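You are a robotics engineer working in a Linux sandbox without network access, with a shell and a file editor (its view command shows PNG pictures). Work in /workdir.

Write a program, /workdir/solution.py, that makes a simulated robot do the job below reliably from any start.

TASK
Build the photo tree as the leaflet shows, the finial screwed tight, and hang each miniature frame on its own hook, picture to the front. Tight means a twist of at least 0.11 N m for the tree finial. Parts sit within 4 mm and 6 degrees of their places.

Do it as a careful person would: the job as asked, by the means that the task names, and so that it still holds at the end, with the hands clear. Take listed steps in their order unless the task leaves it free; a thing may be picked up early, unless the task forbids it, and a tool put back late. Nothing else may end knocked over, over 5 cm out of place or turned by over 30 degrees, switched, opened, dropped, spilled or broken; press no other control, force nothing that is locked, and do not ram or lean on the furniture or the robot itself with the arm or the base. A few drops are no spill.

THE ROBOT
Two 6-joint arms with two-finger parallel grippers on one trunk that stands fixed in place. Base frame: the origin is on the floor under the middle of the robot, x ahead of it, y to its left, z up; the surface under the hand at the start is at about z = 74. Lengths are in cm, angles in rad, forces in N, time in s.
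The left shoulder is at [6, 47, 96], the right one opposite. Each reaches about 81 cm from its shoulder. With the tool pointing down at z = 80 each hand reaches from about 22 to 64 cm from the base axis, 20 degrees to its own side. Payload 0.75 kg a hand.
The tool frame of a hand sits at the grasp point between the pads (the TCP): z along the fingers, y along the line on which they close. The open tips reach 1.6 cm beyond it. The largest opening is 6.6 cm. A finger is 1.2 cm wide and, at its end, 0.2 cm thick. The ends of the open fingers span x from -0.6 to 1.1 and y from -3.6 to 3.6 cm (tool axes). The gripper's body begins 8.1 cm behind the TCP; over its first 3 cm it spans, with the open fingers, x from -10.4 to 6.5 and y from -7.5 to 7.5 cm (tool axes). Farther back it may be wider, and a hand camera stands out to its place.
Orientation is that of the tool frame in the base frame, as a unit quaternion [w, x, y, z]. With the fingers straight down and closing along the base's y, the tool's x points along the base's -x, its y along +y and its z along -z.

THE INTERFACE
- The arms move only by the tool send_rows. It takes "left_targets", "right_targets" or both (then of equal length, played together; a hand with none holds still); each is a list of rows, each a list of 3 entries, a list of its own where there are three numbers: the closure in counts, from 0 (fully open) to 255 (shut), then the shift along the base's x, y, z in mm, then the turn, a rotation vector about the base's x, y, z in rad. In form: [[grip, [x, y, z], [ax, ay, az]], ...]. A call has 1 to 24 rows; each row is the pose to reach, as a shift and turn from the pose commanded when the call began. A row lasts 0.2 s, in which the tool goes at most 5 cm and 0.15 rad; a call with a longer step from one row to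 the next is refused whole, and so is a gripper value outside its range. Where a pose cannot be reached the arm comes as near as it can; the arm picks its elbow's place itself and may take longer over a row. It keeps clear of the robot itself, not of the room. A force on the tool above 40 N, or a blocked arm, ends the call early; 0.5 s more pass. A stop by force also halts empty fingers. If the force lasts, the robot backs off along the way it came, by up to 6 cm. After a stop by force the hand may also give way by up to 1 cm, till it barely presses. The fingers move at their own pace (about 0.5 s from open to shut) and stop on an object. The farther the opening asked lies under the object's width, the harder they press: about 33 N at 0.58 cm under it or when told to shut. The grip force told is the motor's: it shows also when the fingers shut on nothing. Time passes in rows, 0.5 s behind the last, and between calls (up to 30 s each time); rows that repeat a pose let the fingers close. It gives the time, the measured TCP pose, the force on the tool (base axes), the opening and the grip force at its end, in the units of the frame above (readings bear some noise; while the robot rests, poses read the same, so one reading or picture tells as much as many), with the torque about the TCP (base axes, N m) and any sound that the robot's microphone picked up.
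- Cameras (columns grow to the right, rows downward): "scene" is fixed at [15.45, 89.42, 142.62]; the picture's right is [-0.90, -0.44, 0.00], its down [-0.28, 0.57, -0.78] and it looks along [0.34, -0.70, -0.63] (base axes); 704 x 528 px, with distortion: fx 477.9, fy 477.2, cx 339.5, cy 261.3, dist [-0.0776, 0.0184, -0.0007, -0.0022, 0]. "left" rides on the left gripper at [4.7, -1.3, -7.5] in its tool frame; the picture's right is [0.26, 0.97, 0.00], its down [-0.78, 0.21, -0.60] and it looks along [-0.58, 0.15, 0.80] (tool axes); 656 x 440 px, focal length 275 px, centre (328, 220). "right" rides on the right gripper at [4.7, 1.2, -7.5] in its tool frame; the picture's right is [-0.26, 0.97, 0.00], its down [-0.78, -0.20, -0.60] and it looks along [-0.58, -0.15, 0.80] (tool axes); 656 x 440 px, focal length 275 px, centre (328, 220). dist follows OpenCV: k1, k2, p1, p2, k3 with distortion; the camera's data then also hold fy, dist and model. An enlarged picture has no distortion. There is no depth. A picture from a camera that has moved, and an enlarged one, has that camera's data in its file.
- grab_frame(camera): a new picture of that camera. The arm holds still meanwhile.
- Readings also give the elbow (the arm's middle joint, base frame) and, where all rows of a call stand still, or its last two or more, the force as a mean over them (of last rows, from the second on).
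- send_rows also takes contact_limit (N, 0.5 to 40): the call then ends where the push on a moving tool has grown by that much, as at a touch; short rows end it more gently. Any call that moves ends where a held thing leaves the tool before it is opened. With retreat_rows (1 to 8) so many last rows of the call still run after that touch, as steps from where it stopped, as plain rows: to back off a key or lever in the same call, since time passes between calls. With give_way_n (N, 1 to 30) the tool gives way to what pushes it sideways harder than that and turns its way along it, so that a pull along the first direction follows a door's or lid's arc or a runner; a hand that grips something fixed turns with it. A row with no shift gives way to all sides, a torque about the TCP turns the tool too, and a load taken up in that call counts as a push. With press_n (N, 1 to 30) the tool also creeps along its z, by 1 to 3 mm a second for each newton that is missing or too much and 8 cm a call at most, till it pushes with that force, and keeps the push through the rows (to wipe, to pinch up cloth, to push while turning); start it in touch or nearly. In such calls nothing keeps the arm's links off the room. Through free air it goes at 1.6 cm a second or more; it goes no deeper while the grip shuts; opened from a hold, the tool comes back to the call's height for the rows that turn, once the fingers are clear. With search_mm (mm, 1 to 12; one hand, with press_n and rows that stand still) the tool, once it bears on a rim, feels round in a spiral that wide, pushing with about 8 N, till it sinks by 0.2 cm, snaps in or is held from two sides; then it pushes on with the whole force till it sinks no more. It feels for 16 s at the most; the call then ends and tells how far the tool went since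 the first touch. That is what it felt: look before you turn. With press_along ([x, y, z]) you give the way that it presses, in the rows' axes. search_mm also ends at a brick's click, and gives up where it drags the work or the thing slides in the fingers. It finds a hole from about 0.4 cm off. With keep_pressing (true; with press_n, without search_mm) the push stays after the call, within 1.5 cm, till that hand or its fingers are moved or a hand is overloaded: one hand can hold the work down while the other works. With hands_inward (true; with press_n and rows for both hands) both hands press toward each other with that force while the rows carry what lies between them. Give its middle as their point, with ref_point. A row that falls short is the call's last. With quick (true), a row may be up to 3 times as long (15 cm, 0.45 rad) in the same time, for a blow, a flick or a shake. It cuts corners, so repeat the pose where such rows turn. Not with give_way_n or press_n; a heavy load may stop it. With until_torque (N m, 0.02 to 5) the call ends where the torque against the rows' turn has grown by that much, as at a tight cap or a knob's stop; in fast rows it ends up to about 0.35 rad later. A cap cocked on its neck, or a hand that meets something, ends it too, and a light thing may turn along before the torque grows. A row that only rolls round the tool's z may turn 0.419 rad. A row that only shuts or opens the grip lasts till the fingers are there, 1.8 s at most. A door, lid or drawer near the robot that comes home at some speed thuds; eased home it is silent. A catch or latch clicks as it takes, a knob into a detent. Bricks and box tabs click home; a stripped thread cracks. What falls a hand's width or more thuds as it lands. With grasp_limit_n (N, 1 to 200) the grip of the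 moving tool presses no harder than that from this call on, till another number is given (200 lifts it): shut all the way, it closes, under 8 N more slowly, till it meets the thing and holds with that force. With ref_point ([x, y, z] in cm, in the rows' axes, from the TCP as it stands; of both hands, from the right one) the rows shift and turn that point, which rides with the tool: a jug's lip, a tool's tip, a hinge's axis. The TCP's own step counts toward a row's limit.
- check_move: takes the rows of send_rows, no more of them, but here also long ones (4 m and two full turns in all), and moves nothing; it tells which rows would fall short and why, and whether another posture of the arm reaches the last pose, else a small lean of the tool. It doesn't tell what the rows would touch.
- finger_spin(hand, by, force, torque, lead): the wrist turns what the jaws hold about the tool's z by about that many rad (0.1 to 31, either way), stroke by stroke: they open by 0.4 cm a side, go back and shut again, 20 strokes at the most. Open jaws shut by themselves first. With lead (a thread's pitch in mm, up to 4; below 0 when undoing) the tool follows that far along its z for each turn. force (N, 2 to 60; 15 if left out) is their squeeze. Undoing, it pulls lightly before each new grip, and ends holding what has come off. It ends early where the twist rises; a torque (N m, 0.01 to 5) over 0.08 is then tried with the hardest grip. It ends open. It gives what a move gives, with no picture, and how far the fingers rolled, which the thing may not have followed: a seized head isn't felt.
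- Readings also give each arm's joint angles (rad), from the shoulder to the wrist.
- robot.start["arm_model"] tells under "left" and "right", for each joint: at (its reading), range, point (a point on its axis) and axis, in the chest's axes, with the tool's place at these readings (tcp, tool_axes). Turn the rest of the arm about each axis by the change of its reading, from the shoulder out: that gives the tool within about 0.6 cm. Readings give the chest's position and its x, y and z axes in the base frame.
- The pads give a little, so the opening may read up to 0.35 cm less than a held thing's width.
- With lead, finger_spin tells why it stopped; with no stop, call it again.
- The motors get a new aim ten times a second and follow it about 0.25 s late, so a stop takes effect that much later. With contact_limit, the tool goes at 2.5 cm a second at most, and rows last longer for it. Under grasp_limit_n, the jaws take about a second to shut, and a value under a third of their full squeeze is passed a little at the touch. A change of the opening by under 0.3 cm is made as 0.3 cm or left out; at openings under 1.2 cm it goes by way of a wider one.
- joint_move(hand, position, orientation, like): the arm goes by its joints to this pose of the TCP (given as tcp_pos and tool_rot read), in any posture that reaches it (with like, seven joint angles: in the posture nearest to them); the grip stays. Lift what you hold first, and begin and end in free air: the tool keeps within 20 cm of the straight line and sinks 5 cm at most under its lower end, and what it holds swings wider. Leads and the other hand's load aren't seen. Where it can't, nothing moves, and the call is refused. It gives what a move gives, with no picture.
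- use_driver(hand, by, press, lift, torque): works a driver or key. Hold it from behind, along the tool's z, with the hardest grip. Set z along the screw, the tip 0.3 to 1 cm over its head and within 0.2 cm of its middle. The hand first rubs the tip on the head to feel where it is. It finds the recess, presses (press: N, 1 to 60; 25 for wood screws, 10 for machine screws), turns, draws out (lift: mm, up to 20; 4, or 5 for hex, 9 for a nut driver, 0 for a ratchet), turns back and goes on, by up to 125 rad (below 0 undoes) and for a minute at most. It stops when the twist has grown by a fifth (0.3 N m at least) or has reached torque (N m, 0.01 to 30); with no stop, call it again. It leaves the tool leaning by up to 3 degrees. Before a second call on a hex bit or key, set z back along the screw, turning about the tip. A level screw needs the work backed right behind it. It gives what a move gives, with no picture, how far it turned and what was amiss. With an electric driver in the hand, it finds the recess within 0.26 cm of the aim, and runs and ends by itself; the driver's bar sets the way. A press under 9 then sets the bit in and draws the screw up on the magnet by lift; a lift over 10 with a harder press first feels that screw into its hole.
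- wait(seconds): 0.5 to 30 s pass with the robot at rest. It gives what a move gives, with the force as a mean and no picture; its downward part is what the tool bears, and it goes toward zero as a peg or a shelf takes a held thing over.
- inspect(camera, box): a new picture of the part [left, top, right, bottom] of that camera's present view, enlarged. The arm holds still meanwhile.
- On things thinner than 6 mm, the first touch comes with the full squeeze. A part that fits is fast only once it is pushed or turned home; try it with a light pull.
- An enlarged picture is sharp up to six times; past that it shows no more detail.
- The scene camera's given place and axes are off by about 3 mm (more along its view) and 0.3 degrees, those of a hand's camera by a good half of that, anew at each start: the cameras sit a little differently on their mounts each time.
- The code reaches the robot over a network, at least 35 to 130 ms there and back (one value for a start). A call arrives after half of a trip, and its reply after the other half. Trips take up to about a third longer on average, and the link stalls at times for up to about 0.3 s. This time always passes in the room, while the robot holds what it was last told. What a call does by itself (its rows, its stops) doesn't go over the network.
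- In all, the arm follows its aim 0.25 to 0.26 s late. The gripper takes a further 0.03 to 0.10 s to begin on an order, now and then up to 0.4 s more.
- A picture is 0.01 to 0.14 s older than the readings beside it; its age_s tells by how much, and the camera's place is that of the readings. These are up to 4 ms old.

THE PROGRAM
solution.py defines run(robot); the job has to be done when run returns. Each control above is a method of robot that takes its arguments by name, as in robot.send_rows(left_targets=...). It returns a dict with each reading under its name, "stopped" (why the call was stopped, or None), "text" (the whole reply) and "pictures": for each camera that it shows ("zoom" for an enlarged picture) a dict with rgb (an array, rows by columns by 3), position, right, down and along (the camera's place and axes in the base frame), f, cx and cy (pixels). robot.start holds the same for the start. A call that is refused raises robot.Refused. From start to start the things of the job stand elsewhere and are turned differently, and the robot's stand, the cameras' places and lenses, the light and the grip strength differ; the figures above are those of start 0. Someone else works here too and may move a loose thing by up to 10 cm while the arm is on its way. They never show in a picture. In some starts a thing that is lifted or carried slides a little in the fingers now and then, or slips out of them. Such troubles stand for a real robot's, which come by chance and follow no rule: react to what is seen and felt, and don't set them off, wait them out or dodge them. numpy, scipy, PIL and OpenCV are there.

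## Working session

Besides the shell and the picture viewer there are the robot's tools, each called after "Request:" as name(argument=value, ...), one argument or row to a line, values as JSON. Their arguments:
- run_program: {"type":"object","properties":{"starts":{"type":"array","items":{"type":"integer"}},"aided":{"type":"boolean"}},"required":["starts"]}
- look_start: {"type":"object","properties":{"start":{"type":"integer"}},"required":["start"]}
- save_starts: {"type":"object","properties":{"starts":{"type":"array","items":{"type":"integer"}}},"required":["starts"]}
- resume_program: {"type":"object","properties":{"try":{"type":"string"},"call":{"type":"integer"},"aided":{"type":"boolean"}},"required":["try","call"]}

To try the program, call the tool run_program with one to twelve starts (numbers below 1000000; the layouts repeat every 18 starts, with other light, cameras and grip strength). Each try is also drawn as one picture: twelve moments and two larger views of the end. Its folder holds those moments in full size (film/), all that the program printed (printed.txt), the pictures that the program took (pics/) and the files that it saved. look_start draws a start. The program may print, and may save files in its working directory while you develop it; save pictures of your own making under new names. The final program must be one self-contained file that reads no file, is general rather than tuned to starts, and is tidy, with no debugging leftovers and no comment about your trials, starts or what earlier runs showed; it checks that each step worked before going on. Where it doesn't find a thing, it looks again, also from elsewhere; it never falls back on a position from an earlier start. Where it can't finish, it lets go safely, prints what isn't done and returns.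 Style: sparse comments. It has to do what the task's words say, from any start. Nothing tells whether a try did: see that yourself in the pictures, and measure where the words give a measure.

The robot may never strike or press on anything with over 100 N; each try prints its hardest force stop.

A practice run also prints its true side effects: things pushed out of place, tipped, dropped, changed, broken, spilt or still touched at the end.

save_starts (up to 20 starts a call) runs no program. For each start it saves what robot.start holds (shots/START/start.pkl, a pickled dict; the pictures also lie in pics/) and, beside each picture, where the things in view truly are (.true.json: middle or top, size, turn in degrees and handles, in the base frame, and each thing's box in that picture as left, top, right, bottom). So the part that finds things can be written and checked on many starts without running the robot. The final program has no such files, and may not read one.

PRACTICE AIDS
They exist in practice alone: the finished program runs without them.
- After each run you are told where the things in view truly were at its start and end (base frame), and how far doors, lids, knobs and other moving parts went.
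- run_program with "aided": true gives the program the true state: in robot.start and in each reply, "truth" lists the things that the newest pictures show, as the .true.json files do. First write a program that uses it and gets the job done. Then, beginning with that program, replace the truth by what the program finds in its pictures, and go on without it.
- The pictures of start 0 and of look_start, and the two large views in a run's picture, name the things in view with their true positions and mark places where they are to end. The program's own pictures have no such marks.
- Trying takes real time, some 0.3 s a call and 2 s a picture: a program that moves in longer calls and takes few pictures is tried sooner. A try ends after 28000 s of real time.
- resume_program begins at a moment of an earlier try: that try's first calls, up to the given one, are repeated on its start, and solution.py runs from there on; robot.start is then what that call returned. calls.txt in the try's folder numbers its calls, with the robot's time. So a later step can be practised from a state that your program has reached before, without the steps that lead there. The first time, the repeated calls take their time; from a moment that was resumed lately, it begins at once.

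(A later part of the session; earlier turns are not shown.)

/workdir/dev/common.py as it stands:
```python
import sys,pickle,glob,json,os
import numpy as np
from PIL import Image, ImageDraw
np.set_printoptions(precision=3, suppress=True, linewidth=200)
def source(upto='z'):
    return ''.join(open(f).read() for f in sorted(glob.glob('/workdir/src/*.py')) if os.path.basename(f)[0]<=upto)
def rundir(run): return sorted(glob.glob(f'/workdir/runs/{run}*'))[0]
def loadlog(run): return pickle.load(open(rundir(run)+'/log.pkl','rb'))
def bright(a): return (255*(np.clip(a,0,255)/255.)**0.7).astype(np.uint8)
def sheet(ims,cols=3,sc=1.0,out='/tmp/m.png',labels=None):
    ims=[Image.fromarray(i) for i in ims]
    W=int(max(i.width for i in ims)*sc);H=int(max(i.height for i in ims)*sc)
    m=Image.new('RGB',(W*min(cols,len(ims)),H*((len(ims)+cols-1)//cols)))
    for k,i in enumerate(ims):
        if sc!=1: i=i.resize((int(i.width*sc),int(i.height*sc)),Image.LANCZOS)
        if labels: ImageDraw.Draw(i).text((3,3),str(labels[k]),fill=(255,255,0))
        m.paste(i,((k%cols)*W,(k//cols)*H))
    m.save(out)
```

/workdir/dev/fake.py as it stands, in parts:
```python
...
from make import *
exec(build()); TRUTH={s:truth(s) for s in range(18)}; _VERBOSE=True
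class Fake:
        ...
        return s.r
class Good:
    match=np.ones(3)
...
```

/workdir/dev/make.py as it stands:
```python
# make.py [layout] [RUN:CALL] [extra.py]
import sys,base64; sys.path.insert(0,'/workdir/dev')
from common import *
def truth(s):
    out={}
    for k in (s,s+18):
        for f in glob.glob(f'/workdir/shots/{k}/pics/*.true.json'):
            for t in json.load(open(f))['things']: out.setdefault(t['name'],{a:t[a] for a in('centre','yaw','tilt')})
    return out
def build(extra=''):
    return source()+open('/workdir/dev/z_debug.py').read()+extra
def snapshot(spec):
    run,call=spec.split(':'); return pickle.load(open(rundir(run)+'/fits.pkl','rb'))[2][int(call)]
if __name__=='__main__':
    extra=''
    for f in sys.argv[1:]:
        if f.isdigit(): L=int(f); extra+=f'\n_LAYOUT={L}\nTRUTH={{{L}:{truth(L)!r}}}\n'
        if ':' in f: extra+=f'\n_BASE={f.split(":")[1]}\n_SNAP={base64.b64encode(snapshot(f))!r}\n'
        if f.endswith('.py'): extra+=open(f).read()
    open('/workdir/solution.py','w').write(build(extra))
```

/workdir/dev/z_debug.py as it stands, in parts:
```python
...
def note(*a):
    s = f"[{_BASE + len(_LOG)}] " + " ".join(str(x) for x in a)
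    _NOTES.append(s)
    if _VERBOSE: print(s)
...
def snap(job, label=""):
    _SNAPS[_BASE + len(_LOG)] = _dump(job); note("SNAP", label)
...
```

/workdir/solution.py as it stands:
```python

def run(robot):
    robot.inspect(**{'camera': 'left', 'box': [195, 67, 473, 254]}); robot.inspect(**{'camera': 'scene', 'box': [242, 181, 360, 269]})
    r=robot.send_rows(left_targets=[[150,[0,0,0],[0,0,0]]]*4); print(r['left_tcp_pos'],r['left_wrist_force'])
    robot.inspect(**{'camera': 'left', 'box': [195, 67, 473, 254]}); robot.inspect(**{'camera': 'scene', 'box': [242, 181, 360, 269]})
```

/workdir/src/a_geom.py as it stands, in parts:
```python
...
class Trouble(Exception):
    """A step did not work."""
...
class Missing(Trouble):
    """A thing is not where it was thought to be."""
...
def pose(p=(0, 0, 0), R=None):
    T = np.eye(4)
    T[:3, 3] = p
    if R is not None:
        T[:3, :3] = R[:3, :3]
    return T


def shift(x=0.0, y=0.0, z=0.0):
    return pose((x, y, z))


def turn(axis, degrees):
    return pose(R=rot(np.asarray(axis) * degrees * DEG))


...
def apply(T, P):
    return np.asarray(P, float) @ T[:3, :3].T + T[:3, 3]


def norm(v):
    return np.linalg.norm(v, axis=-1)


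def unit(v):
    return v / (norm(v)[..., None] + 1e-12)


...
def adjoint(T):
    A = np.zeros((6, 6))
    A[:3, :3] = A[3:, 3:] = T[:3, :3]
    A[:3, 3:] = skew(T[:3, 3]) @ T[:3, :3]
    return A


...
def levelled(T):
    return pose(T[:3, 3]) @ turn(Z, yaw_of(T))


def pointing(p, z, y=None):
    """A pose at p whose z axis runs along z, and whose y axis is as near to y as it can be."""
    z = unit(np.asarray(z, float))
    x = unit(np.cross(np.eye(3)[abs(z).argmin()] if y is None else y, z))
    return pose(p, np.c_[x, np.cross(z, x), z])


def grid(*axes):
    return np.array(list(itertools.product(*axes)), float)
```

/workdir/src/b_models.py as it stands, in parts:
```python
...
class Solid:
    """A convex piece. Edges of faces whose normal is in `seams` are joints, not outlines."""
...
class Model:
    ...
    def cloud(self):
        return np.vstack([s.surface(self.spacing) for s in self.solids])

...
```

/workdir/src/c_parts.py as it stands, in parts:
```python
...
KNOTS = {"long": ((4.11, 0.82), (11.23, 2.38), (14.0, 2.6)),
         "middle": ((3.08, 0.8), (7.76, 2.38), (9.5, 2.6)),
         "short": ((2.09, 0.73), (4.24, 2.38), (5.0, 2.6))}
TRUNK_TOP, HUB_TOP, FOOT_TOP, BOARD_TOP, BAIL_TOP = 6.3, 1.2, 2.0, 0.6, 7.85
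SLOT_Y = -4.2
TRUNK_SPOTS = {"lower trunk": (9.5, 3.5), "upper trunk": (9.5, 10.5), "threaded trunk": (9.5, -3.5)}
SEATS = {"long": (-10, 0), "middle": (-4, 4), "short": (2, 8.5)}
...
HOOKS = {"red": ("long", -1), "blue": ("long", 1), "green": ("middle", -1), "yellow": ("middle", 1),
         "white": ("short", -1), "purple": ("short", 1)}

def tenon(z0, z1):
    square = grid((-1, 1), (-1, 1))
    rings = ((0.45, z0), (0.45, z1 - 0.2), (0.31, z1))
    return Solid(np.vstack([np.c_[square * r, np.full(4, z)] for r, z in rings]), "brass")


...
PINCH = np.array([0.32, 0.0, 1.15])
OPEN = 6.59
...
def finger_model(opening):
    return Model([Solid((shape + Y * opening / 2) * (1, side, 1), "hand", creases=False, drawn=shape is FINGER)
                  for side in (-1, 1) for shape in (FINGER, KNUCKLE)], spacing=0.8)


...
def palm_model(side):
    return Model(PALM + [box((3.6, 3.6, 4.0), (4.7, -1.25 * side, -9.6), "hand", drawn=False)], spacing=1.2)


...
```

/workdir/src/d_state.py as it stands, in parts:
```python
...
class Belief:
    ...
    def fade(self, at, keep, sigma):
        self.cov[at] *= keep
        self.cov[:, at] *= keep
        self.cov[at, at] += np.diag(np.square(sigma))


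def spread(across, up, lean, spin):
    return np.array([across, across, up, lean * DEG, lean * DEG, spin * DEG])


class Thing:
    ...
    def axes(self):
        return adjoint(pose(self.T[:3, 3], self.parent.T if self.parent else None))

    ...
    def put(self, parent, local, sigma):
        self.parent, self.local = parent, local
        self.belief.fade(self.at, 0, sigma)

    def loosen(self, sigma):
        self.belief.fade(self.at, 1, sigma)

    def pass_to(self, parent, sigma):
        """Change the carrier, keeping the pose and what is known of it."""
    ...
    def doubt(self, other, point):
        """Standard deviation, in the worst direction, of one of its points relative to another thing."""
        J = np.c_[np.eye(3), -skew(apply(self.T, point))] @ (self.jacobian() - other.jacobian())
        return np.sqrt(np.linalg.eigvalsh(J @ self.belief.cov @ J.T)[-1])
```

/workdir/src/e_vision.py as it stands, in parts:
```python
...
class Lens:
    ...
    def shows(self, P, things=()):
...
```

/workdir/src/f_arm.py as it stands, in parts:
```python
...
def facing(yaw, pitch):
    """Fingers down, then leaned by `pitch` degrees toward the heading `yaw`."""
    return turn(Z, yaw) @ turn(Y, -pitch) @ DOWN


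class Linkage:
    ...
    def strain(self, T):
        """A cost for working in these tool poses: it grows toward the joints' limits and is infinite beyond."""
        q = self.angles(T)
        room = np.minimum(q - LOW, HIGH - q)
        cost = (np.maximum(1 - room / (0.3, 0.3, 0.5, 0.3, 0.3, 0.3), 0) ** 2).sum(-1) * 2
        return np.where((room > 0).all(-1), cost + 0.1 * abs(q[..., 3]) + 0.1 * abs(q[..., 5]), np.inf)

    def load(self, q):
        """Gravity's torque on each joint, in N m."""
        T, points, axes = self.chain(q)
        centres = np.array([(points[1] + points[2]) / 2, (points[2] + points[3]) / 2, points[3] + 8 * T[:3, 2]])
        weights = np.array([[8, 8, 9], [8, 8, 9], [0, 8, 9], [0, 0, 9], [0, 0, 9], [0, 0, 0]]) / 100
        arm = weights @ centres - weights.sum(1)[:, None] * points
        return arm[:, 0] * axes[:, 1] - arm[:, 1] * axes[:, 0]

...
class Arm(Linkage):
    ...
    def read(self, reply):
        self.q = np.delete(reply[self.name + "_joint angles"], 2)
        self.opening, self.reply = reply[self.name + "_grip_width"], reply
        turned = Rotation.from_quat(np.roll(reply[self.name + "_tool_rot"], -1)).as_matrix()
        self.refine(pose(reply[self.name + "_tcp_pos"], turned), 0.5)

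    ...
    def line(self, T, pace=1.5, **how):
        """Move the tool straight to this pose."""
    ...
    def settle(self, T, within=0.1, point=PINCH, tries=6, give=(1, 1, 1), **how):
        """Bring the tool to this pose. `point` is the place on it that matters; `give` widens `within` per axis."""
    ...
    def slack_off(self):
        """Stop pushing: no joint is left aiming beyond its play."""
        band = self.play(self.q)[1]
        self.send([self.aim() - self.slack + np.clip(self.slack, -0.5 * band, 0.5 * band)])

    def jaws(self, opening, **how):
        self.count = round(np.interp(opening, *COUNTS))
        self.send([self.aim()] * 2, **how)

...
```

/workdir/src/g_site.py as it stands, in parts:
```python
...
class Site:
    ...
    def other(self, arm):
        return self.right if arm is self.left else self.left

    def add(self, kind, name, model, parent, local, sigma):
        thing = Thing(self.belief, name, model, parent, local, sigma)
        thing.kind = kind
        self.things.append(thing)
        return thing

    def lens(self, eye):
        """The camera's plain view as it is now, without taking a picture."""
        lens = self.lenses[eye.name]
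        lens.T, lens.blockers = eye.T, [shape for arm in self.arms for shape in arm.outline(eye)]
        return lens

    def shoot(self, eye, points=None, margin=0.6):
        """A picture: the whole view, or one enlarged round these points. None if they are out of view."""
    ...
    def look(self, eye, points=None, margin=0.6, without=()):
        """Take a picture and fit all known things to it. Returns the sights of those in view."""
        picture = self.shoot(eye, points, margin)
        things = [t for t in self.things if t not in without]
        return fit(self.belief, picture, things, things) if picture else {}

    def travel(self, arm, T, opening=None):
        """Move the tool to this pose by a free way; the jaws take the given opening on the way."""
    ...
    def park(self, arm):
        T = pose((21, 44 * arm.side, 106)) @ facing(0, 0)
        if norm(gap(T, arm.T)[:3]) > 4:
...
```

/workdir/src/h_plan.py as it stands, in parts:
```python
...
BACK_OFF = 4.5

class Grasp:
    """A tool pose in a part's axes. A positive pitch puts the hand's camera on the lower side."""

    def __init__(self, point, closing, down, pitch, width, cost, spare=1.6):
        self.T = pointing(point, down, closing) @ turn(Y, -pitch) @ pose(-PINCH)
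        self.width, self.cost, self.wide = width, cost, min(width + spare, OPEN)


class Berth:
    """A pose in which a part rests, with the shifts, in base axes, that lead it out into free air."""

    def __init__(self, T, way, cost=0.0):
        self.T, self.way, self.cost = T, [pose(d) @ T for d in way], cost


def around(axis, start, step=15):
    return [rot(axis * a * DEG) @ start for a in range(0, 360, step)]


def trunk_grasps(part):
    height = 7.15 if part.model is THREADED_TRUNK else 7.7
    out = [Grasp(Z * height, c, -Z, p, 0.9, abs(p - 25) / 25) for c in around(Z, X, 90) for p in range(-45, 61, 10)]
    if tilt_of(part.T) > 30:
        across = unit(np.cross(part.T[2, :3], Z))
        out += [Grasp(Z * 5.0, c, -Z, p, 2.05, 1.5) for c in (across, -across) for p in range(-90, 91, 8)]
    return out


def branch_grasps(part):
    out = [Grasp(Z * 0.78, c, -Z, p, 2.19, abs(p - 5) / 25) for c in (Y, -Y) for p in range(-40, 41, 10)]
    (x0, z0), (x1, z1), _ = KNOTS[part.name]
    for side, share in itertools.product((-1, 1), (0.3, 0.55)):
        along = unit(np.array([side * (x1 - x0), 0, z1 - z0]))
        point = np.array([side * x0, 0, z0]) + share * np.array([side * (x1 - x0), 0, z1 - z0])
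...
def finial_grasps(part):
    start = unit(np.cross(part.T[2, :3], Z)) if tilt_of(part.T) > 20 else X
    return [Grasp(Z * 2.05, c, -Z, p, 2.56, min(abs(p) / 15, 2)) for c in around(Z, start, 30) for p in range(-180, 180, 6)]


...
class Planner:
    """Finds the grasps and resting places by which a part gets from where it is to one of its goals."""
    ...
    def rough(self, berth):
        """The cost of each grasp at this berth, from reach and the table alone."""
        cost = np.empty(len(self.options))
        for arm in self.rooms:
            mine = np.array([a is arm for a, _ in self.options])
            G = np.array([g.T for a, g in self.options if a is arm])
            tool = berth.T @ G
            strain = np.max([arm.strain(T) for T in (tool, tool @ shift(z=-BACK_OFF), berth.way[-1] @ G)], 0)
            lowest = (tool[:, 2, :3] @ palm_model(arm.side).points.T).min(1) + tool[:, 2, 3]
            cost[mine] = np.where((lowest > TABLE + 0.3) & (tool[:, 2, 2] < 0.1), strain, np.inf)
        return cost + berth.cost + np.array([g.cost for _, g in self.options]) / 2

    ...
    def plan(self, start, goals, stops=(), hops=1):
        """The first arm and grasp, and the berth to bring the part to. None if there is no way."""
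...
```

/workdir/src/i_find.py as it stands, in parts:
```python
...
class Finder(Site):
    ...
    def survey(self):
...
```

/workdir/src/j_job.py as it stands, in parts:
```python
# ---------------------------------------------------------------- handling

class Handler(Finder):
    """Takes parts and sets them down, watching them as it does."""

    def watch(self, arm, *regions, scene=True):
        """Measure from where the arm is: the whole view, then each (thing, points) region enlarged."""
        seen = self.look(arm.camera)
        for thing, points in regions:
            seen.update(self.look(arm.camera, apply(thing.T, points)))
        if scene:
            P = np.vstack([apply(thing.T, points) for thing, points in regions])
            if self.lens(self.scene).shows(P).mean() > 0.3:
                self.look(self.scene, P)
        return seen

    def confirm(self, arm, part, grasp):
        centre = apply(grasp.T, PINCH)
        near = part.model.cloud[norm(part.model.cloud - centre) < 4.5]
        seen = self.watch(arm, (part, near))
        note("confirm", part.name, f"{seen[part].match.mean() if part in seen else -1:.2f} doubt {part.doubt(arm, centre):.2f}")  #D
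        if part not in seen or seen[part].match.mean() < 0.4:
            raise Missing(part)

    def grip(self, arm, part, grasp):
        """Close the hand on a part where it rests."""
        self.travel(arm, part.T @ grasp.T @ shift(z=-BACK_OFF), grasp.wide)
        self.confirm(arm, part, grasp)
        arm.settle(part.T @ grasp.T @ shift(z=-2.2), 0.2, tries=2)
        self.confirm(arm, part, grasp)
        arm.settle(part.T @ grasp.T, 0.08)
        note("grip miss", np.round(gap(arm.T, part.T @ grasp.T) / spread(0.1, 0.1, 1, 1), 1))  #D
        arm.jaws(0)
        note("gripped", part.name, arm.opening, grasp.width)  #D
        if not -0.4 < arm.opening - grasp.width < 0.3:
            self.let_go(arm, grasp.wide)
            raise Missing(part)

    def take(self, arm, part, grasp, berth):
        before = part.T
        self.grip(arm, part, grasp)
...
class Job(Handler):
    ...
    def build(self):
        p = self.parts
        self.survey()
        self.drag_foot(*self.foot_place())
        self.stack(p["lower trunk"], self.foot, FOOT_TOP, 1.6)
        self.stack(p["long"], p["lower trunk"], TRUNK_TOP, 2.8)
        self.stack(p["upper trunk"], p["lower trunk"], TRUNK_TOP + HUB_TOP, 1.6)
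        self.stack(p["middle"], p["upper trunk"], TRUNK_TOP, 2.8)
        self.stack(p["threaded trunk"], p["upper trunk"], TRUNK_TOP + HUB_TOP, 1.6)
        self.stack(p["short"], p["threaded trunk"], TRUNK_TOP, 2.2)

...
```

View /tmp/m.png

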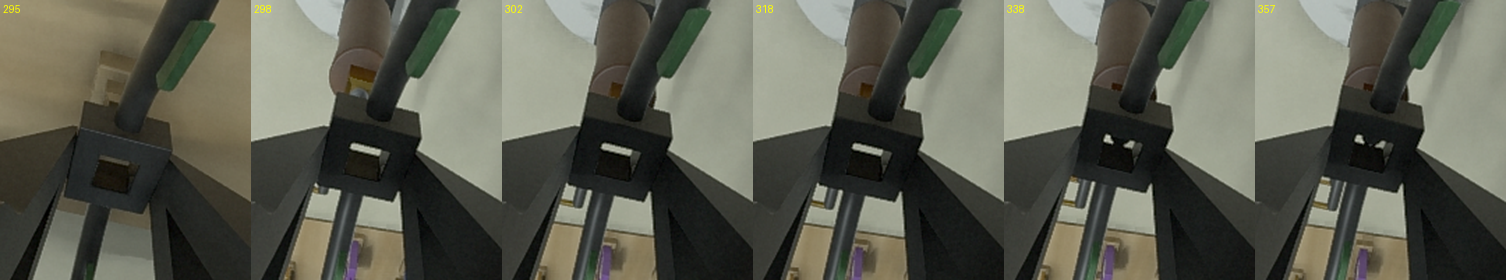

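```bash
cd /workdir; python3 - <<'E'
p='src/d_state.py'; s=open(p).read()
s=s.replace('''    def loosen(self, sigma):
        self.belief.fade(self.at, 1, sigma)
''','''    def loosen(self, sigma, pivot=None):
        """Add doubt, along the carrier's axes; it may have turned about the pivot, a point of the carrier."""
        A = (np.eye(6) if pivot is None else adjoint(pose(pivot - self.local[:3, 3]))) * sigma
        self.belief.cov[self.at, self.at] += A @ A.T
''')
open(p,'w').write(s)

p='src/h_plan.py'; s=open(p).read()
a=s.index('class Grasp:'); b=s.index('def around(')
s=s[:a]+'''class Grasp:
    """A tool pose in a part's axes. A positive pitch puts the hand's camera on the lower side."""

    def __init__(self, point, closing, down, pitch, width, cost, spare=1.6, pinch=PINCH):
        self.T = pointing(point, down, closing) @ turn(Y, -pitch) @ pose(-pinch)
        self.width, self.cost, self.wide = width, cost, min(width + spare, OPEN)


class Berth:
    """A seat, in its owner's axes, with the shifts that lead a part from there into free air."""

    def __init__(self, kind, owner, seat, way, cost=0.0, depth=0.0):
        self.kind, self.owner, self.seat, self.shifts, self.cost, self.depth = kind, owner, seat, way, cost, depth

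    @property
    def T(self):
        return self.owner.T @ self.seat

    @property
    def way(self):
        return [self.owner.T @ pose(d) @ self.seat for d in self.shifts]


def peg(owner, seat, depth, kind="peg"):
    return Berth(kind, owner, seat, [Z * (depth + 2.0)], depth=depth)


def hook(branch, side, cost=0.0):
    x, z = KNOTS[branch.name][-1]
    return Berth("hook", branch, shift(side * x, -1.3, z - 7.415), [Z * 1.05, (0, -3.4, 1.05)], cost)


'''+s[b:]
s=s.replace('''    return [Grasp(Z * 2.05, c, -Z, p, 2.56, min(abs(p) / 15, 2)) for c in around(Z, start, 30) for p in range(-180, 180, 6)]''',
'''    return [Grasp(Z * 2.0, c, -Z, p, 2.56, min(abs(p) / 15, 2), pinch=Z * 0.7)
            for c in around(Z, start, 30) for p in range(-180, 180, 6)]''')
s=s.replace('''        return cost + berth.cost''','''        if berth.kind == "stud":
            cost[[g.T[2, 2] > -np.cos(4 * DEG) for _, g in self.options]] = np.inf
        return cost + berth.cost''')
open(p,'w').write(s)

p='src/j_job.py'; s=open(p).read()
s='''# ---------------------------------------------------------------- handling

SLIDE = np.array([0.25, 0.01, 0.25, 0.2 * DEG, 3 * DEG, 0.2 * DEG])


def close_to(thing, point, radius):
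    """The points of a thing's surface near a point of its own, in base axes."""
    return apply(thing.T, thing.model.cloud[norm(thing.model.cloud - point) < radius])


class Handler(Finder):
    """Takes parts and sets them down, watching them as it does."""

    def watch(self, arm, points, wide=True):
        """Measure from where the arm is: the whole view, then the region round the points from both cameras."""
        if arm.held:
            arm.held.loosen(SLIDE, PINCH)
        seen = self.look(arm.camera) if wide else {}
        seen.update(self.look(arm.camera, points))
        if self.lens(self.scene).shows(points).mean() > 0.3:
            self.look(self.scene, points)
        return {thing: sight.match.mean() for thing, sight in seen.items()}

    def confirm(self, arm, part, grasp):
        centre = apply(grasp.T, PINCH)
        match = self.watch(arm, close_to(part, centre, 4.5)).get(part, 0)
        note("confirm", part.name, f"{match:.2f} doubt {part.doubt(arm, centre):.2f}")  #D
        if match < 0.4:
            raise Missing(part)

    def grip(self, arm, part, grasp):
        """Close the hand on a part where it rests."""
        self.travel(arm, part.T @ grasp.T @ shift(z=-BACK_OFF), grasp.wide)
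        self.confirm(arm, part, grasp)
        arm.settle(part.T @ grasp.T @ shift(z=-2.4), 0.2, tries=2)
        self.confirm(arm, part, grasp)
        arm.settle(part.T @ grasp.T, 0.12)
        miss = gap(arm.T, part.T @ grasp.T)  #D
        arm.jaws(0)
        note("gripped", part.name, arm.opening, grasp.width, mm(miss))  #D
        if not -0.4 < arm.opening - grasp.width < 0.3:
            self.let_go(arm, grasp.wide)
            raise Missing(part)

    def take(self, arm, part, grasp, berth):
        self.grip(arm, part, grasp)
        part.pass_to(arm, spread(0.1, 0.1, 1.5, 1.5))
        arm.held, arm.grasp, tool = part, grasp, arm.T
        for d in berth.shifts:
            arm.line(pose(berth.owner.T[:3, :3] @ d) @ tool, 0.8)
        local = part.local  #D
        match = self.watch(arm, apply(part.T, part.model.points)).get(part, 0)
        note("in hand", part.name, f"{match:.2f}", mm(gap(part.local, local)))  #D

    def let_go(self, arm, opening):
        arm.jaws(opening)
        arm.held = None
        arm.line(arm.T @ shift(z=-BACK_OFF))

    def leave(self, arm, berth, sigma):
        part = arm.held
        part.put(berth.owner, berth.seat, sigma)
        part.berth = berth
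        self.let_go(arm, arm.grasp.wide)
        match = self.watch(arm, apply(part.T, part.model.points)).get(part, 0)
        note("left", part.name, f"{match:.2f}", mm(gap(part.local, berth.seat)))  #D

    def tool_for(self, arm, berth, d):
        """The tool pose that holds the part shifted by d from its seat."""
        return berth.owner.T @ pose(d) @ berth.seat @ inv(arm.held.local)

    def offset(self, arm, berth):
        return gap(inv(berth.owner.T) @ arm.held.T, berth.seat)

    def measure(self, arm, berth, point, wide=True):
        """Look at a point of the held part and at the place where it is to go."""
        part, local = arm.held, arm.held.local
        points = np.vstack([close_to(part, point, 3.3), close_to(berth.owner, apply(berth.seat, point), 3.3)])
        match = self.watch(arm, points, wide)
        note("measure", f"{match.get(part, 0):.2f} {match.get(berth.owner, 0):.2f}", mm(self.offset(arm, berth)), "slid", mm(gap(part.local, local)), f"doubt {part.doubt(berth.owner, point):.3f}")  #D

    def sink(self, arm, berth, step=0.4):
        """Lower the part toward its seat till it stops."""
        stalls, height = 0, self.offset(arm, berth)[2]
        while stalls < 2 and height > -0.3:
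            before = height
            arm.line(self.tool_for(arm, berth, Z * (height - step)), 0.4, touching=True)
            height = self.offset(arm, berth)[2]
            stalls = stalls + 1 + (height < 0.15) if before - height < 0.1 else 0
            note("  down", mm(self.offset(arm, berth)), arm.reply[arm.name + "_wrist_force"])  #D

    def insert(self, arm, berth, within=0.06):
        """Slide the held part down onto a tenon or into a slot."""
        part, depth = arm.held, berth.depth
        self.travel(arm, self.tool_for(arm, berth, berth.shifts[-1]))
        self.measure(arm, berth, 0 * Z)
        for _ in range(5):
            arm.settle(self.tool_for(arm, berth, Z * (depth + 0.45)), 0.15, part.local[:3, 3], 3)
            self.measure(arm, berth, 0 * Z, False)
            arm.settle(self.tool_for(arm, berth, Z * (depth + 0.15)), within, part.local[:3, 3], 8, (1, 1, 2.5))
            note("ready", mm(self.offset(arm, berth)))  #D
            self.sink(arm, berth)
            self.measure(arm, berth, 0 * Z, False)
            if self.offset(arm, berth)[2] < max(0.2, depth - 0.9):
                return
        raise Trouble(f"the {part.name} does not go in")

    def hang(self, arm, berth):
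        part, bail = arm.held, Z * 6.5
        lift, out = np.array(berth.shifts)
        self.travel(arm, self.tool_for(arm, berth, out))
        self.measure(arm, berth, bail)
        for d, within in ((out + Y * 0.9, 0.15), (lift, 0.2), (Z * 0.25, 0.15)):
            arm.settle(self.tool_for(arm, berth, d), within, apply(part.local, bail), 4)
            self.measure(arm, berth, bail, False)

    def set_down(self, arm, berth):
        if berth.kind == "hook":
            self.hang(arm, berth)
            self.leave(arm, berth, spread(0.2, 0.1, 2, 5))
        else:
            self.insert(arm, berth)
            self.leave(arm, berth, spread(0.05, 0.15, 1.5, 3))


# ---------------------------------------------------------------- the job

class Job(Handler):

    def bring(self, part, goals):
        """Get the part into a hand that can put it at one of the goals. Returns that arm and goal."""
        for _ in range(8):
            holder = next((arm for arm in self.arms if arm.held is part), None)
            start = None if holder else self.berth_of(part)
            planner = Planner(self, part, holder)
            found = planner.plan(start, goals) or planner.plan(start, goals, self.stops_for(part), 4)
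            if not found:
                raise Trouble(f"no way to handle the {part.name}")
            arm, grasp, berth = found
            note("plan", part.name, arm.name, "goal" if berth in goals else np.round(berth.T[:3, 3], 1), np.round(grasp.T[:3, 2], 2))  #D
            if not holder:
                self.park(self.other(arm))
                self.take(arm, part, grasp, start)
                snap(self, part.name + " in hand")  #D
            elif berth in goals:
                return arm, berth
            else:
                self.set_down(arm, berth)
        raise Trouble(f"the {part.name} does not get to its place")

    def berth_of(self, part):
        if part.berth and part.berth.kind == "hook":
            return Berth("hook", part.parent, part.local, part.berth.shifts)
        return Berth("table", self.table, inv(self.table.T) @ part.T, [Z * 3.0])

    def stops_for(self, part):
        if part.kind == "frame":
            return [hook(self.parts[name], side) for colour, (name, side) in HOOKS.items() if colour not in self.done]
        return []

    def goals_for(self, name):
        parts = self.parts
        if name in HOOKS:
            return [hook(parts[HOOKS[name][0]], HOOKS[name][1])]
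        if name == "plate":
            return [peg(self.foot, shift(0, SLOT_Y, FOOT_TOP - SLOT_DEPTH), SLOT_DEPTH)]
        if name == "finial":
            return [peg(parts["threaded trunk"], shift(z=TRUNK_TOP + HUB_TOP), 1.0, "stud")]
        owner, height, depth = STACK[name]
        turns = (0, 90, 180, 270) if parts[name].kind == "trunk" else (0,)
        return [peg(parts[owner], shift(z=height) @ turn(Z, a), depth) for a in turns]

    def screw(self, arm, berth):
        part = arm.held
        self.travel(arm, self.tool_for(arm, berth, berth.shifts[-1]))
        self.measure(arm, berth, 0 * Z)
        arm.settle(self.tool_for(arm, berth, Z * 1.45), 0.15, part.local[:3, 3], 3)
        self.measure(arm, berth, 0 * Z, False)
        arm.settle(self.tool_for(arm, berth, Z * 1.15), 0.05, part.local[:3, 3], 8, (1, 1, 2.5))
        self.sink(arm, berth, 0.25)
        self.measure(arm, berth, 0 * Z, False)
        snap(self, "on stud")  #D
        for _ in range(3):
            arm.read(self.robot.finger_spin(hand=arm.name, by=25, torque=0.15, lead=1.0, force=20))
            note(arm.reply["text"], mm(self.offset(arm, berth)))  #D
        self.leave(arm, berth, spread(0.05, 0.3, 1, 0.1))

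    def drag_foot(self, x, y):
        foot = self.foot
        goal = pose((x, y, TABLE), foot.T)
        grasps = [Grasp(Z * 3.0, c, -Z, p, 0.9, abs(p) / 30) for c in around(Z, X, 90) for p in range(-40, 41, 10)]
        cost, arm, grasp = min(((g.cost + a.strain(foot.T @ g.T) + a.strain(goal @ g.T), a, g) for a in self.arms for g in grasps), key=lambda o: o[0])
        self.park(self.other(arm))
        self.grip(arm, foot, grasp)
        foot.pass_to(arm, spread(0.1, 0.01, 0.1, 1))
        for _ in range(3):
            arm.line(pose(np.r_[goal[:2, 3] - foot.T[:2, 3], 0]) @ pose((0, 0, TABLE - foot.T[2, 3])) @ arm.T, 0.8, touching=True)
            note("drag", mm(gap(foot.T, goal)), arm.reply[arm.name + "_wrist_force"])  #D
            if norm(goal[:2, 3] - foot.T[:2, 3]) < 0.6:
                break
        arm.slack_off()
        foot.put(None, pose(np.r_[foot.T[:2, 3], TABLE], levelled(foot.T)), spread(0.4, 0.03, 0.05, 3))
        self.let_go(arm, grasp.wide)
        self.watch(arm, apply(foot.T, foot.model.points))
        note("foot", mm(gap(foot.T, goal)))  #D

    def build(self):
        if not self.parts:
            self.survey()
            self.done = []
            self.drag_foot(*self.foot_place())
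        for name in ORDER:
            if name not in self.done:
                snap(self, name)  #D
                arm, berth = self.bring(self.parts[name], self.goals_for(name))
                if berth.kind == "stud":
                    self.screw(arm, berth)
                else:
                    self.set_down(arm, berth)
                self.done.append(name)
        for arm in self.arms:
            self.park(arm)

    def foot_place(self):
        return 36.5, 3


def run(robot):
    Job(robot).build()
'''
open(p,'w').write(s)
p='src/c_parts.py'; s=open(p).read()
s=s.replace('SLOT_Y = -4.2\n','SLOT_Y, SLOT_DEPTH = -4.2, 0.8\n')
s=s.replace('''

def tenon(''','''# What each piece of the stem goes onto, at what height, and how deep.
STACK = {"lower trunk": ("foot", FOOT_TOP, 1.6), "long": ("lower trunk", TRUNK_TOP, 2.8),
         "upper trunk": ("lower trunk", TRUNK_TOP + HUB_TOP, 1.6), "middle": ("upper trunk", TRUNK_TOP, 2.8),
         "threaded trunk": ("upper trunk", TRUNK_TOP + HUB_TOP, 1.6), "short": ("threaded trunk", TRUNK_TOP, 2.2)}
ORDER = [*STACK, "plate", "finial", *HOOKS]


def tenon(''',1)
open(p,'w').write(s)
p='src/g_site.py'; s=open(p).read()
s=s.replace("thing.kind = kind","thing.kind, thing.berth = kind, None")
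open(p,'w').write(s)
p='src/i_find.py'; s=open(p).read()
s=s.replace("        p = self.parts\n","        p = self.parts\n        p['foot'] = self.foot\n")
open(p,'w').write(s)
E
grep -o '"name": "[^"]*"' shots/0/pics/000_scene.true.json | sort | uniq | head -30; python3 -c "
import json; d=json.load(open('shots/0/pics/000_scene.true.json')); print(d.keys()); print(d['things'][0]); print([t for t in d['things'] if 'foot' in t['name']])"
```

```text
"name": "blue miniature frame"
"name": "green miniature frame"
"name": "long branch"
"name": "middle branch"
"name": "miniature board"
"name": "plain trunk piece"
"name": "purple miniature frame"
"name": "red miniature frame"
"name": "short branch"
"name": "threaded trunk piece"
"name": "title plate"
"name": "tree finial"
"name": "tree foot"
"name": "white miniature frame"
"name": "yellow miniature frame"
dict_keys(['time_s', 'things'])
{'name': 'plain trunk piece', 'centre': [61.2, 31.0, 79.1], 'size': [2.1, 2.1, 9.1], 'yaw': -88.0, 'tilt': 0, 'foot_top_z': [74.6, 83.7], 'box': [260, 261, 273, 300]}
[{'name': 'tree foot', 'centre': [55.0, 7.0, 75.8], 'size': [13.7, 13.7, 3.6], 'yaw': -90.0, 'tilt': 0, 'foot_top_z': [74.0, 77.6], 'box': [315, 221, 374, 262]}]
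```

```bash
cd /workdir; python3 dev/make.py 4; sed -i 's/_VERBOSE=True/_VERBOSE=True; snap=lambda *a:0/' dev/fake.py; sed -i 's/^class Good:/    def finger_spin(s,**k): s.r["text"]=""; return s.r\nclass Good:/' dev/fake.py; python3 dev/fake.py 4 2>&1 | grep -v -e down -e measure -e confirm | cut -c1-120 | tail -70
```

```text
[0] gripped foot 0.9 0.9 [ 0.4  0.4  0.1 -0.2  0.3  0.1]
[0] drag [ 0.  0.  0.  0. -0.  0.] [0.5, 0.0, -0.4]
[0] foot [0. 0. 0. 0. 0. 0.]
[0] plan lower trunk left goal [ 0.    0.42 -0.91]
[0] gripped lower trunk 0.9 0.9 [ 0.2  0.1 -0.8  0.   0.   0. ]
[0] in hand lower trunk 1.00 [0. 0. 0. 0. 0. 0.]
[0] plan lower trunk left goal [-0.    0.42 -0.91]
[0] ready [ 0.   0.  17.5  0.  -0.   0. ]
[0] left lower trunk 1.00 [0. 0. 0. 0. 0. 0.]
[0] plan long left goal [ 0.  0. -1.]
[0] gripped long 2.19 2.19 [ 0.1  0.  -0.   0.  -0.   0. ]
[0] in hand long 1.00 [0. 0. 0. 0. 0. 0.]
[0] plan long left goal [ 0. -0. -1.]
[0] ready [ 0.  -0.3 29.4  0.3  0.2 -0. ]
[0] left long 1.00 [0. 0. 0. 0. 0. 0.]
[0] plan upper trunk left goal [ 0.    0.42 -0.91]
[0] gripped upper trunk 0.9 0.9 [ 0.1  0.1 -1.1  0.1  0.1  0. ]
[0] in hand upper trunk 1.00 [0. 0. 0. 0. 0. 0.]
[0] plan upper trunk left goal [-0.    0.42 -0.91]
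[0] ready [ 0.1 -0.3 17.4  0.2  0.2  0.1]
[0] left upper trunk 1.00 [0. 0. 0. 0. 0. 0.]
[0] plan middle left goal [ 0.  0. -1.]
[0] gripped middle 2.19 2.19 [ 0.1  0.  -0.   0.  -0.   0. ]
[0] in hand middle 1.00 [0. 0. 0. 0. 0. 0.]
[0] plan middle left goal [ 0. -0. -1.]
[0] ready [ 0.  -0.1 29.3 -0.  -0.  -0. ]
[0] left middle 1.00 [0. 0. 0. 0. 0. 0.]
[0] plan threaded trunk left goal [ 0.    0.42 -0.91]
[0] gripped threaded trunk 0.9 0.9 [ 0.2 -0.  -0.6  0.   0.   0. ]
[0] in hand threaded trunk 1.00 [0. 0. 0. 0. 0. 0.]
[0] plan threaded trunk left goal [-0.    0.42 -0.91]
[0] ready [ 0.1 -0.2 17.2  0.1  0.1  0.1]
[0] left threaded trunk 1.00 [0. 0. 0. 0. 0. 0.]
[0] plan short left goal [-0.17  0.   -0.98]
[0] gripped short 2.19 2.19 [ 0.1 -0.1 -0.  -0.  -0.  -0. ]
[0] in hand short 1.00 [0. 0. 0. 0. 0. 0.]
[0] plan short left goal [-0.17 -0.   -0.99]
[0] ready [ 0.1 -0.1 23.2  0.2  0.1 -0. ]
[0] left short 1.00 [0. 0. 0. 0. 0. 0.]
[0] plan plate right goal [-0.71  0.   -0.71]
[0] gripped plate 0.36 0.36 [-0.7  0.3 -0.7  0.1  0.1  0. ]
[0] in hand plate 1.00 [0. 0. 0. 0. 0. 0.]
[0] plan plate right goal [-0.71 -0.   -0.71]
TROUBLE 4 Trouble('no free way for the right arm')
4 calls 139 rows 1071 cpu 6
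```

```bash
cd /workdir; python3 - <<'E'
import pickle
s=pickle.load(open('shots/4/start.pkl','rb'))
for j in s['arm_model']['left']['joints'] if 'joints' in s['arm_model']['left'] else [s['arm_model']['left']]: print(j)
E
cat > dev/x_palm.py <<'E'

def _run(robot):
    job=Job(robot); job.survey(); L,R=job.arms; out=[]
    job.park(L); job.park(R)
    job.travel(L, pointing((33,22,112),(0.25,-0.75,-0.0),(1,0,0)) if 0 else pose((36,20,112))@facing(-90,50))
    for arm,eye in ((R,L.camera),):
        for yaw,pitch,op in ((0,0,OPEN),(90,0,OPEN),(180,0,OPEN),(-60,0,5.2),(45,0,5.2)):
            T=pose((36,-14,98))@facing(yaw,pitch)
            try: job.travel(arm,T,op)
            except Trouble as e: note(e); continue
            for e in (eye,job.scene):
                p=job.shoot(e,apply(arm.T,grid((-11,7),(-8,8),(2,-20))))
                if p: out.append((p.rgb,p.T,p.f,p.middle,arm.T,arm.opening))
    _pk.dump(out,open('palm.pkl','wb'))
E
python3 dev/make.py 4 dev/x_palm.py
```

```text
{'at': [1.00793, 0.78959, 0.0, 0.7011, 0.00017, 1.66801, 1.00601], 'range': [[-3.05433, 3.05433], [-1.81514, 1.22173], [0.0, 0.0], [0.03491, 3.10669], [-3.05433, 3.05433], [-1.8326, 2.19911], [-3.05433, 3.05433]], 'point': [[6.0, 47.0, -4.8], [6.0, 47.0, 0.0], [6.0, 47.0, 0.0], [19.61, 25.44, 16.89], [30.24, 8.58, 18.49], [35.56, 0.15, 19.29], [35.47, 0.3, 8.82]], 'axis': [[0.0, 0.0, -1.0], [0.8457, 0.5336, 0.0], [0.0, 0.0, 0.0], [0.8457, 0.5336, 0.0], [-0.5319, 0.843, -0.08], [0.8457, 0.5336, -0.0002], [0.0093, -0.0144, 0.9999]], 'slides': [False, False, False, False, False, False, False], 'tcp': [35.38, 0.44, -0.68], 'tool_axes': [[-1.0, 0.001, 0.0085], [0.0011, 0.9999, 0.0144], [-0.0085, 0.0144, -0.9999]]}
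```

Request:
run_program(
  starts=[4],
)

```text
start 4: the program ran to its end; ended at 70 s after 40 calls; force stops 0; side effects: none; picture: runs/017_start4/film.png
truly, at the start (base frame, cm): plain trunk piece middle [49.8, 17.4, 79.1], turned -96.0 degrees; long branch middle [41.1, 36.9, 77.5], turned -6.0 degrees; plain trunk piece middle [42.8, 18.1, 79.1], turned -96.0 degrees; middle branch middle [44.5, 30.6, 77.5], turned -6.0 degrees; threaded trunk piece middle [35.8, 18.7, 78.8], turned -96.0 degrees; short branch middle [48.4, 24.1, 77.5], turned -6.0 degrees; title plate middle [33.6, -40.5, 76.0], turned -86.0 degrees; red miniature frame middle [42.1, -39.9, 78.6], turned -86.0 degrees; blue miniature frame middle [50.0, -31.0, 78.6], turned -86.0 degrees; green miniature frame middle [42.7, -48.2, 78.6], turned -86.0 degrees; yellow miniature frame middle [50.6, -39.3, 78.6], turned -86.0 degrees; white miniature frame middle [51.1, -47.6, 78.6], turned -86.0 degrees; purple miniature frame middle [41.5, -31.6, 78.6], turned -86.0 degrees; tree finial middle [27.7, 21.8, 76.1], turned 52.0 degrees; tree foot middle [45.0, -8.0, 75.8], turned -90.0 degrees; miniature board middle [41.1, -40.0, 74.8], turned -86.0 degrees
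truly, at the end (base frame, cm): plain trunk piece middle [49.8, 17.4, 79.1], turned -96.0 degrees; long branch middle [41.1, 36.9, 77.5], turned -6.0 degrees; plain trunk piece middle [42.8, 18.1, 79.1], turned -96.0 degrees; middle branch middle [44.5, 30.6, 77.5], turned -6.0 degrees; short branch middle [48.4, 24.1, 77.5], turned -6.0 degrees; title plate middle [33.6, -40.5, 76.0], turned -86.0 degrees; red miniature frame middle [42.1, -39.9, 78.6], turned -86.0 degrees; blue miniature frame middle [50.0, -31.0, 78.6], turned -86.0 degrees; green miniature frame middle [42.7, -48.2, 78.6], turned -86.0 degrees; yellow miniature frame middle [50.6, -39.3, 78.6], turned -86.0 degrees; white miniature frame middle [51.1, -47.6, 78.6], turned -86.0 degrees; purple miniature frame middle [41.5, -31.6, 78.6], turned -86.0 degrees; tree finial middle [27.7, 21.8, 76.1], turned 52.0 degrees; tree foot middle [45.0, -8.0, 75.8], turned -90.0 degrees; miniature board middle [41.1, -40.0, 74.8], turned -86.0 degrees; branch board middle [40.2, 27.9, 75.4], turned -96.0 degrees
calls 40 wall 42 cpu 4
```

```bash
cd /workdir; cat > dev/palm_view.py <<'E'
import sys; sys.path.insert(0,'/workdir/dev')
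from common import *
exec(source('f'))
out=pickle.load(open(rundir('017')+'/palm.pkl','rb')); ims=[]
for k in map(int,sys.argv[1:]):
    rgb,C,f,mid,T,op=out[k]
    im=np.ascontiguousarray((255*(rgb/np.percentile(rgb,99)).clip(0,1)**0.55).astype(np.uint8))
    def pr(P): Q=apply(inv(C)@T,P); return np.round(Q[:,:2]/Q[:,2:]*f+mid).astype(int)
    for i,s in enumerate(palm_model(-1).solids+finger_model(op).solids):
        for e in Solid(s.points,'x').edges:
            u=pr(np.array([e[:3],e[3:6]])); cv2.line(im,tuple(u[0].tolist()),tuple(u[1].tolist()),[(255,0,0),(0,200,0),(0,80,255),(255,200,0),(255,0,255)][min(i,4)],1)
    cv2.putText(im,str(k)+' eye '+str(np.round(apply(inv(T),C[:3,3]))),(3,14),0,0.45,(255,255,0),1); ims.append(im)
sheet(ims,2)
print(len(out))
E
python3 dev/palm_view.py 0 1 2 3 4 5
```

```text
10
```

View /tmp/m.png

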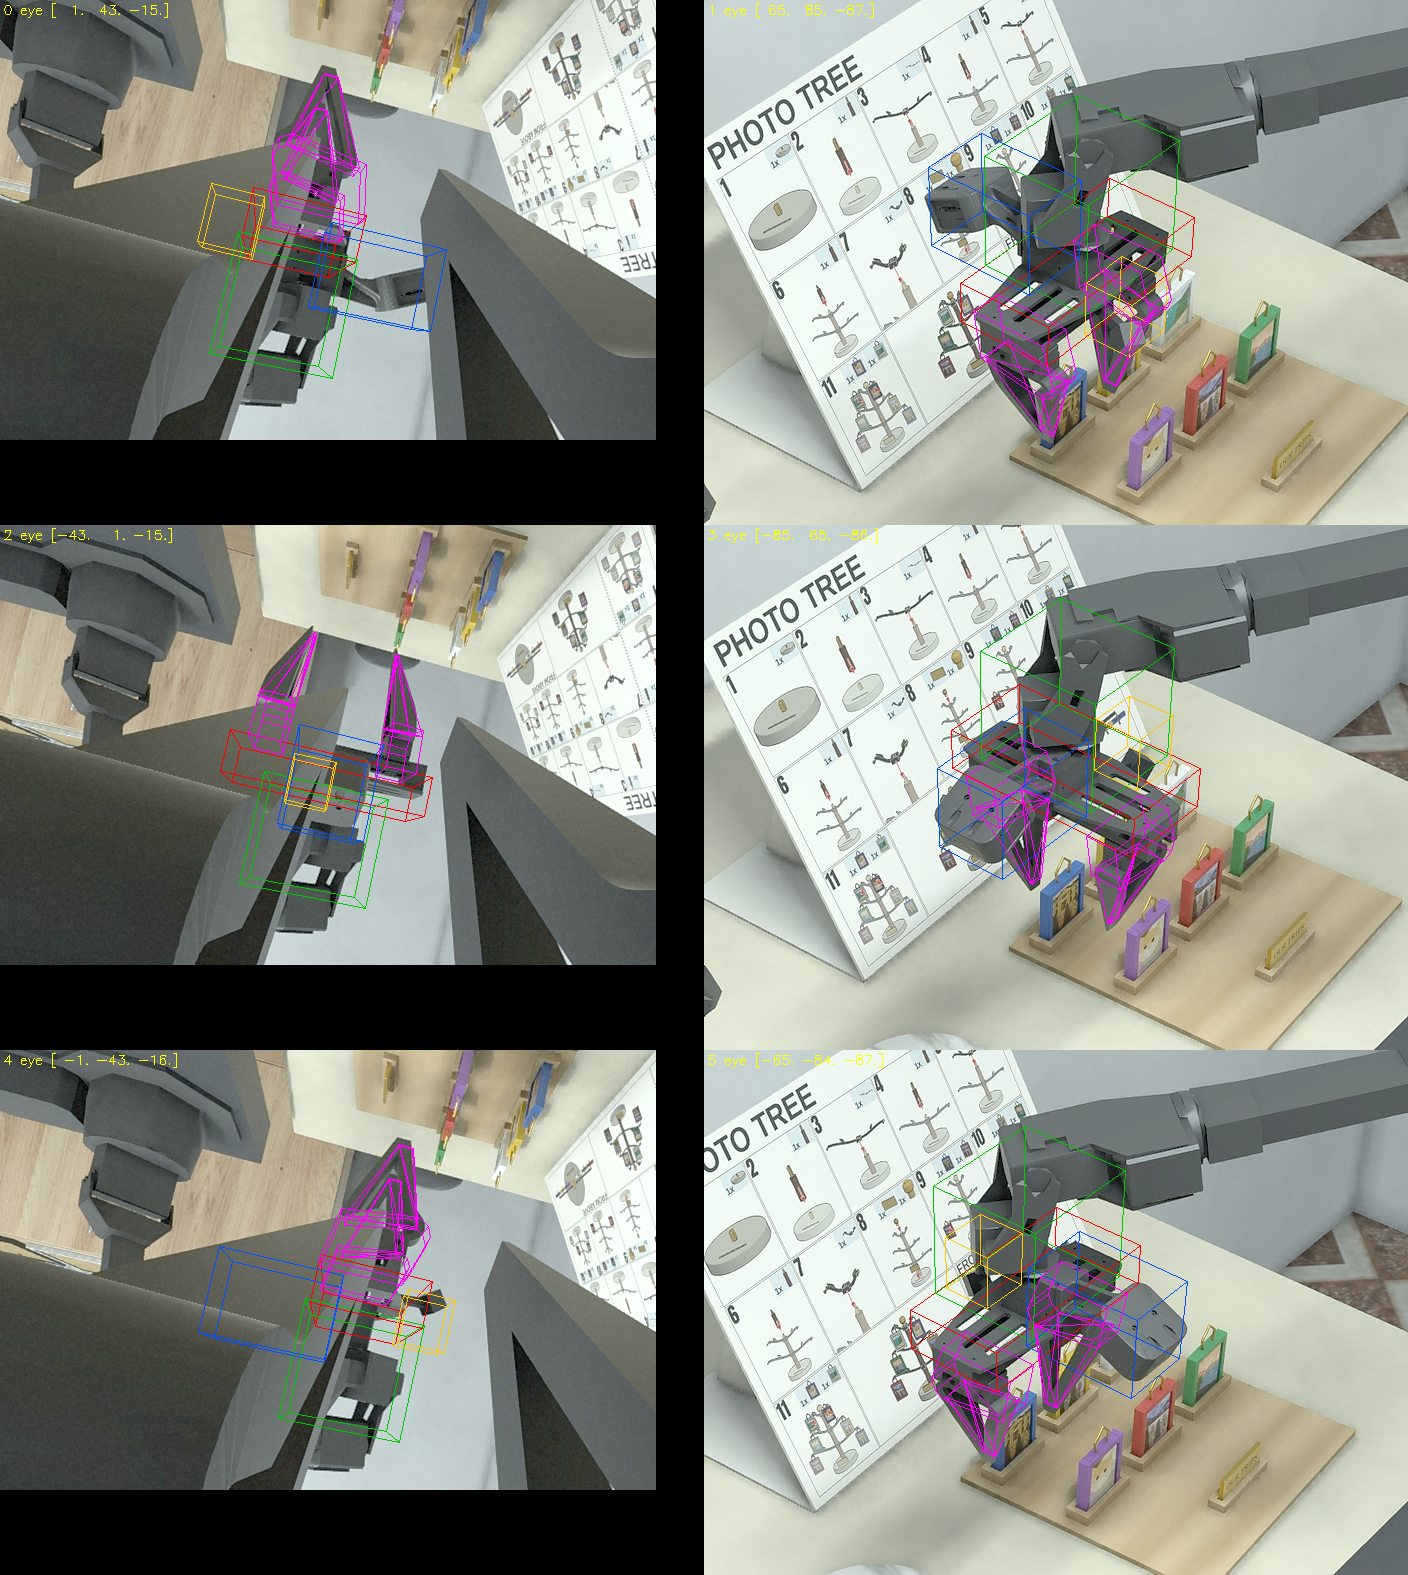

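```bash
cd /workdir; cat > /tmp/s.py <<'E'
import sys; sys.path.insert(0,'/workdir/dev')
from common import *
exec(source('f'))
out=pickle.load(open(rundir('017')+'/palm.pkl','rb')); ims=[]
C0=np.array([4.7,1.25,-7.5]); al=unit(np.array([-0.58,-0.15,0.8])); ri=unit(np.array([-0.26,0.97,0]))
cam=Solid(apply(pointing(C0-al*1.1,al,ri),grid(*[(-1.1,1.1)]*3)),'x')
for k in (4,1,3,6,7,9):
    rgb,C,f,mid,T,op=out[k]
    im=np.ascontiguousarray((255*(rgb/np.percentile(rgb,99)).clip(0,1)**0.5).astype(np.uint8)); S=3
    im=cv2.resize(im,None,fx=S,fy=S,interpolation=cv2.INTER_CUBIC)
    def pr(P): Q=apply(inv(C)@T,P); return np.round((Q[:,:2]/Q[:,2:]*f+mid+.5)*S).astype(int)
    for i,s in enumerate([cam,box((6,15,3),(0,0,-9.6),'x')]):
        for e in Solid(s.points,'x').edges:
            u=pr(np.array([e[:3],e[3:6]])); cv2.line(im,tuple(u[0].tolist()),tuple(u[1].tolist()),[(255,0,0),(0,200,0)][i],1)
    c=pr(np.array([[3,0,-9]]))[0]; ims.append(im[max(c[1]-220,0):c[1]+220,max(c[0]-250,0):c[0]+250])
sheet(ims,3)
print(cam.points.min(0),cam.points.max(0))
E
python3 /tmp/s.py
```

```text
[ 3.568 -0.041 -9.925] [ 7.109  2.872 -6.836]
```

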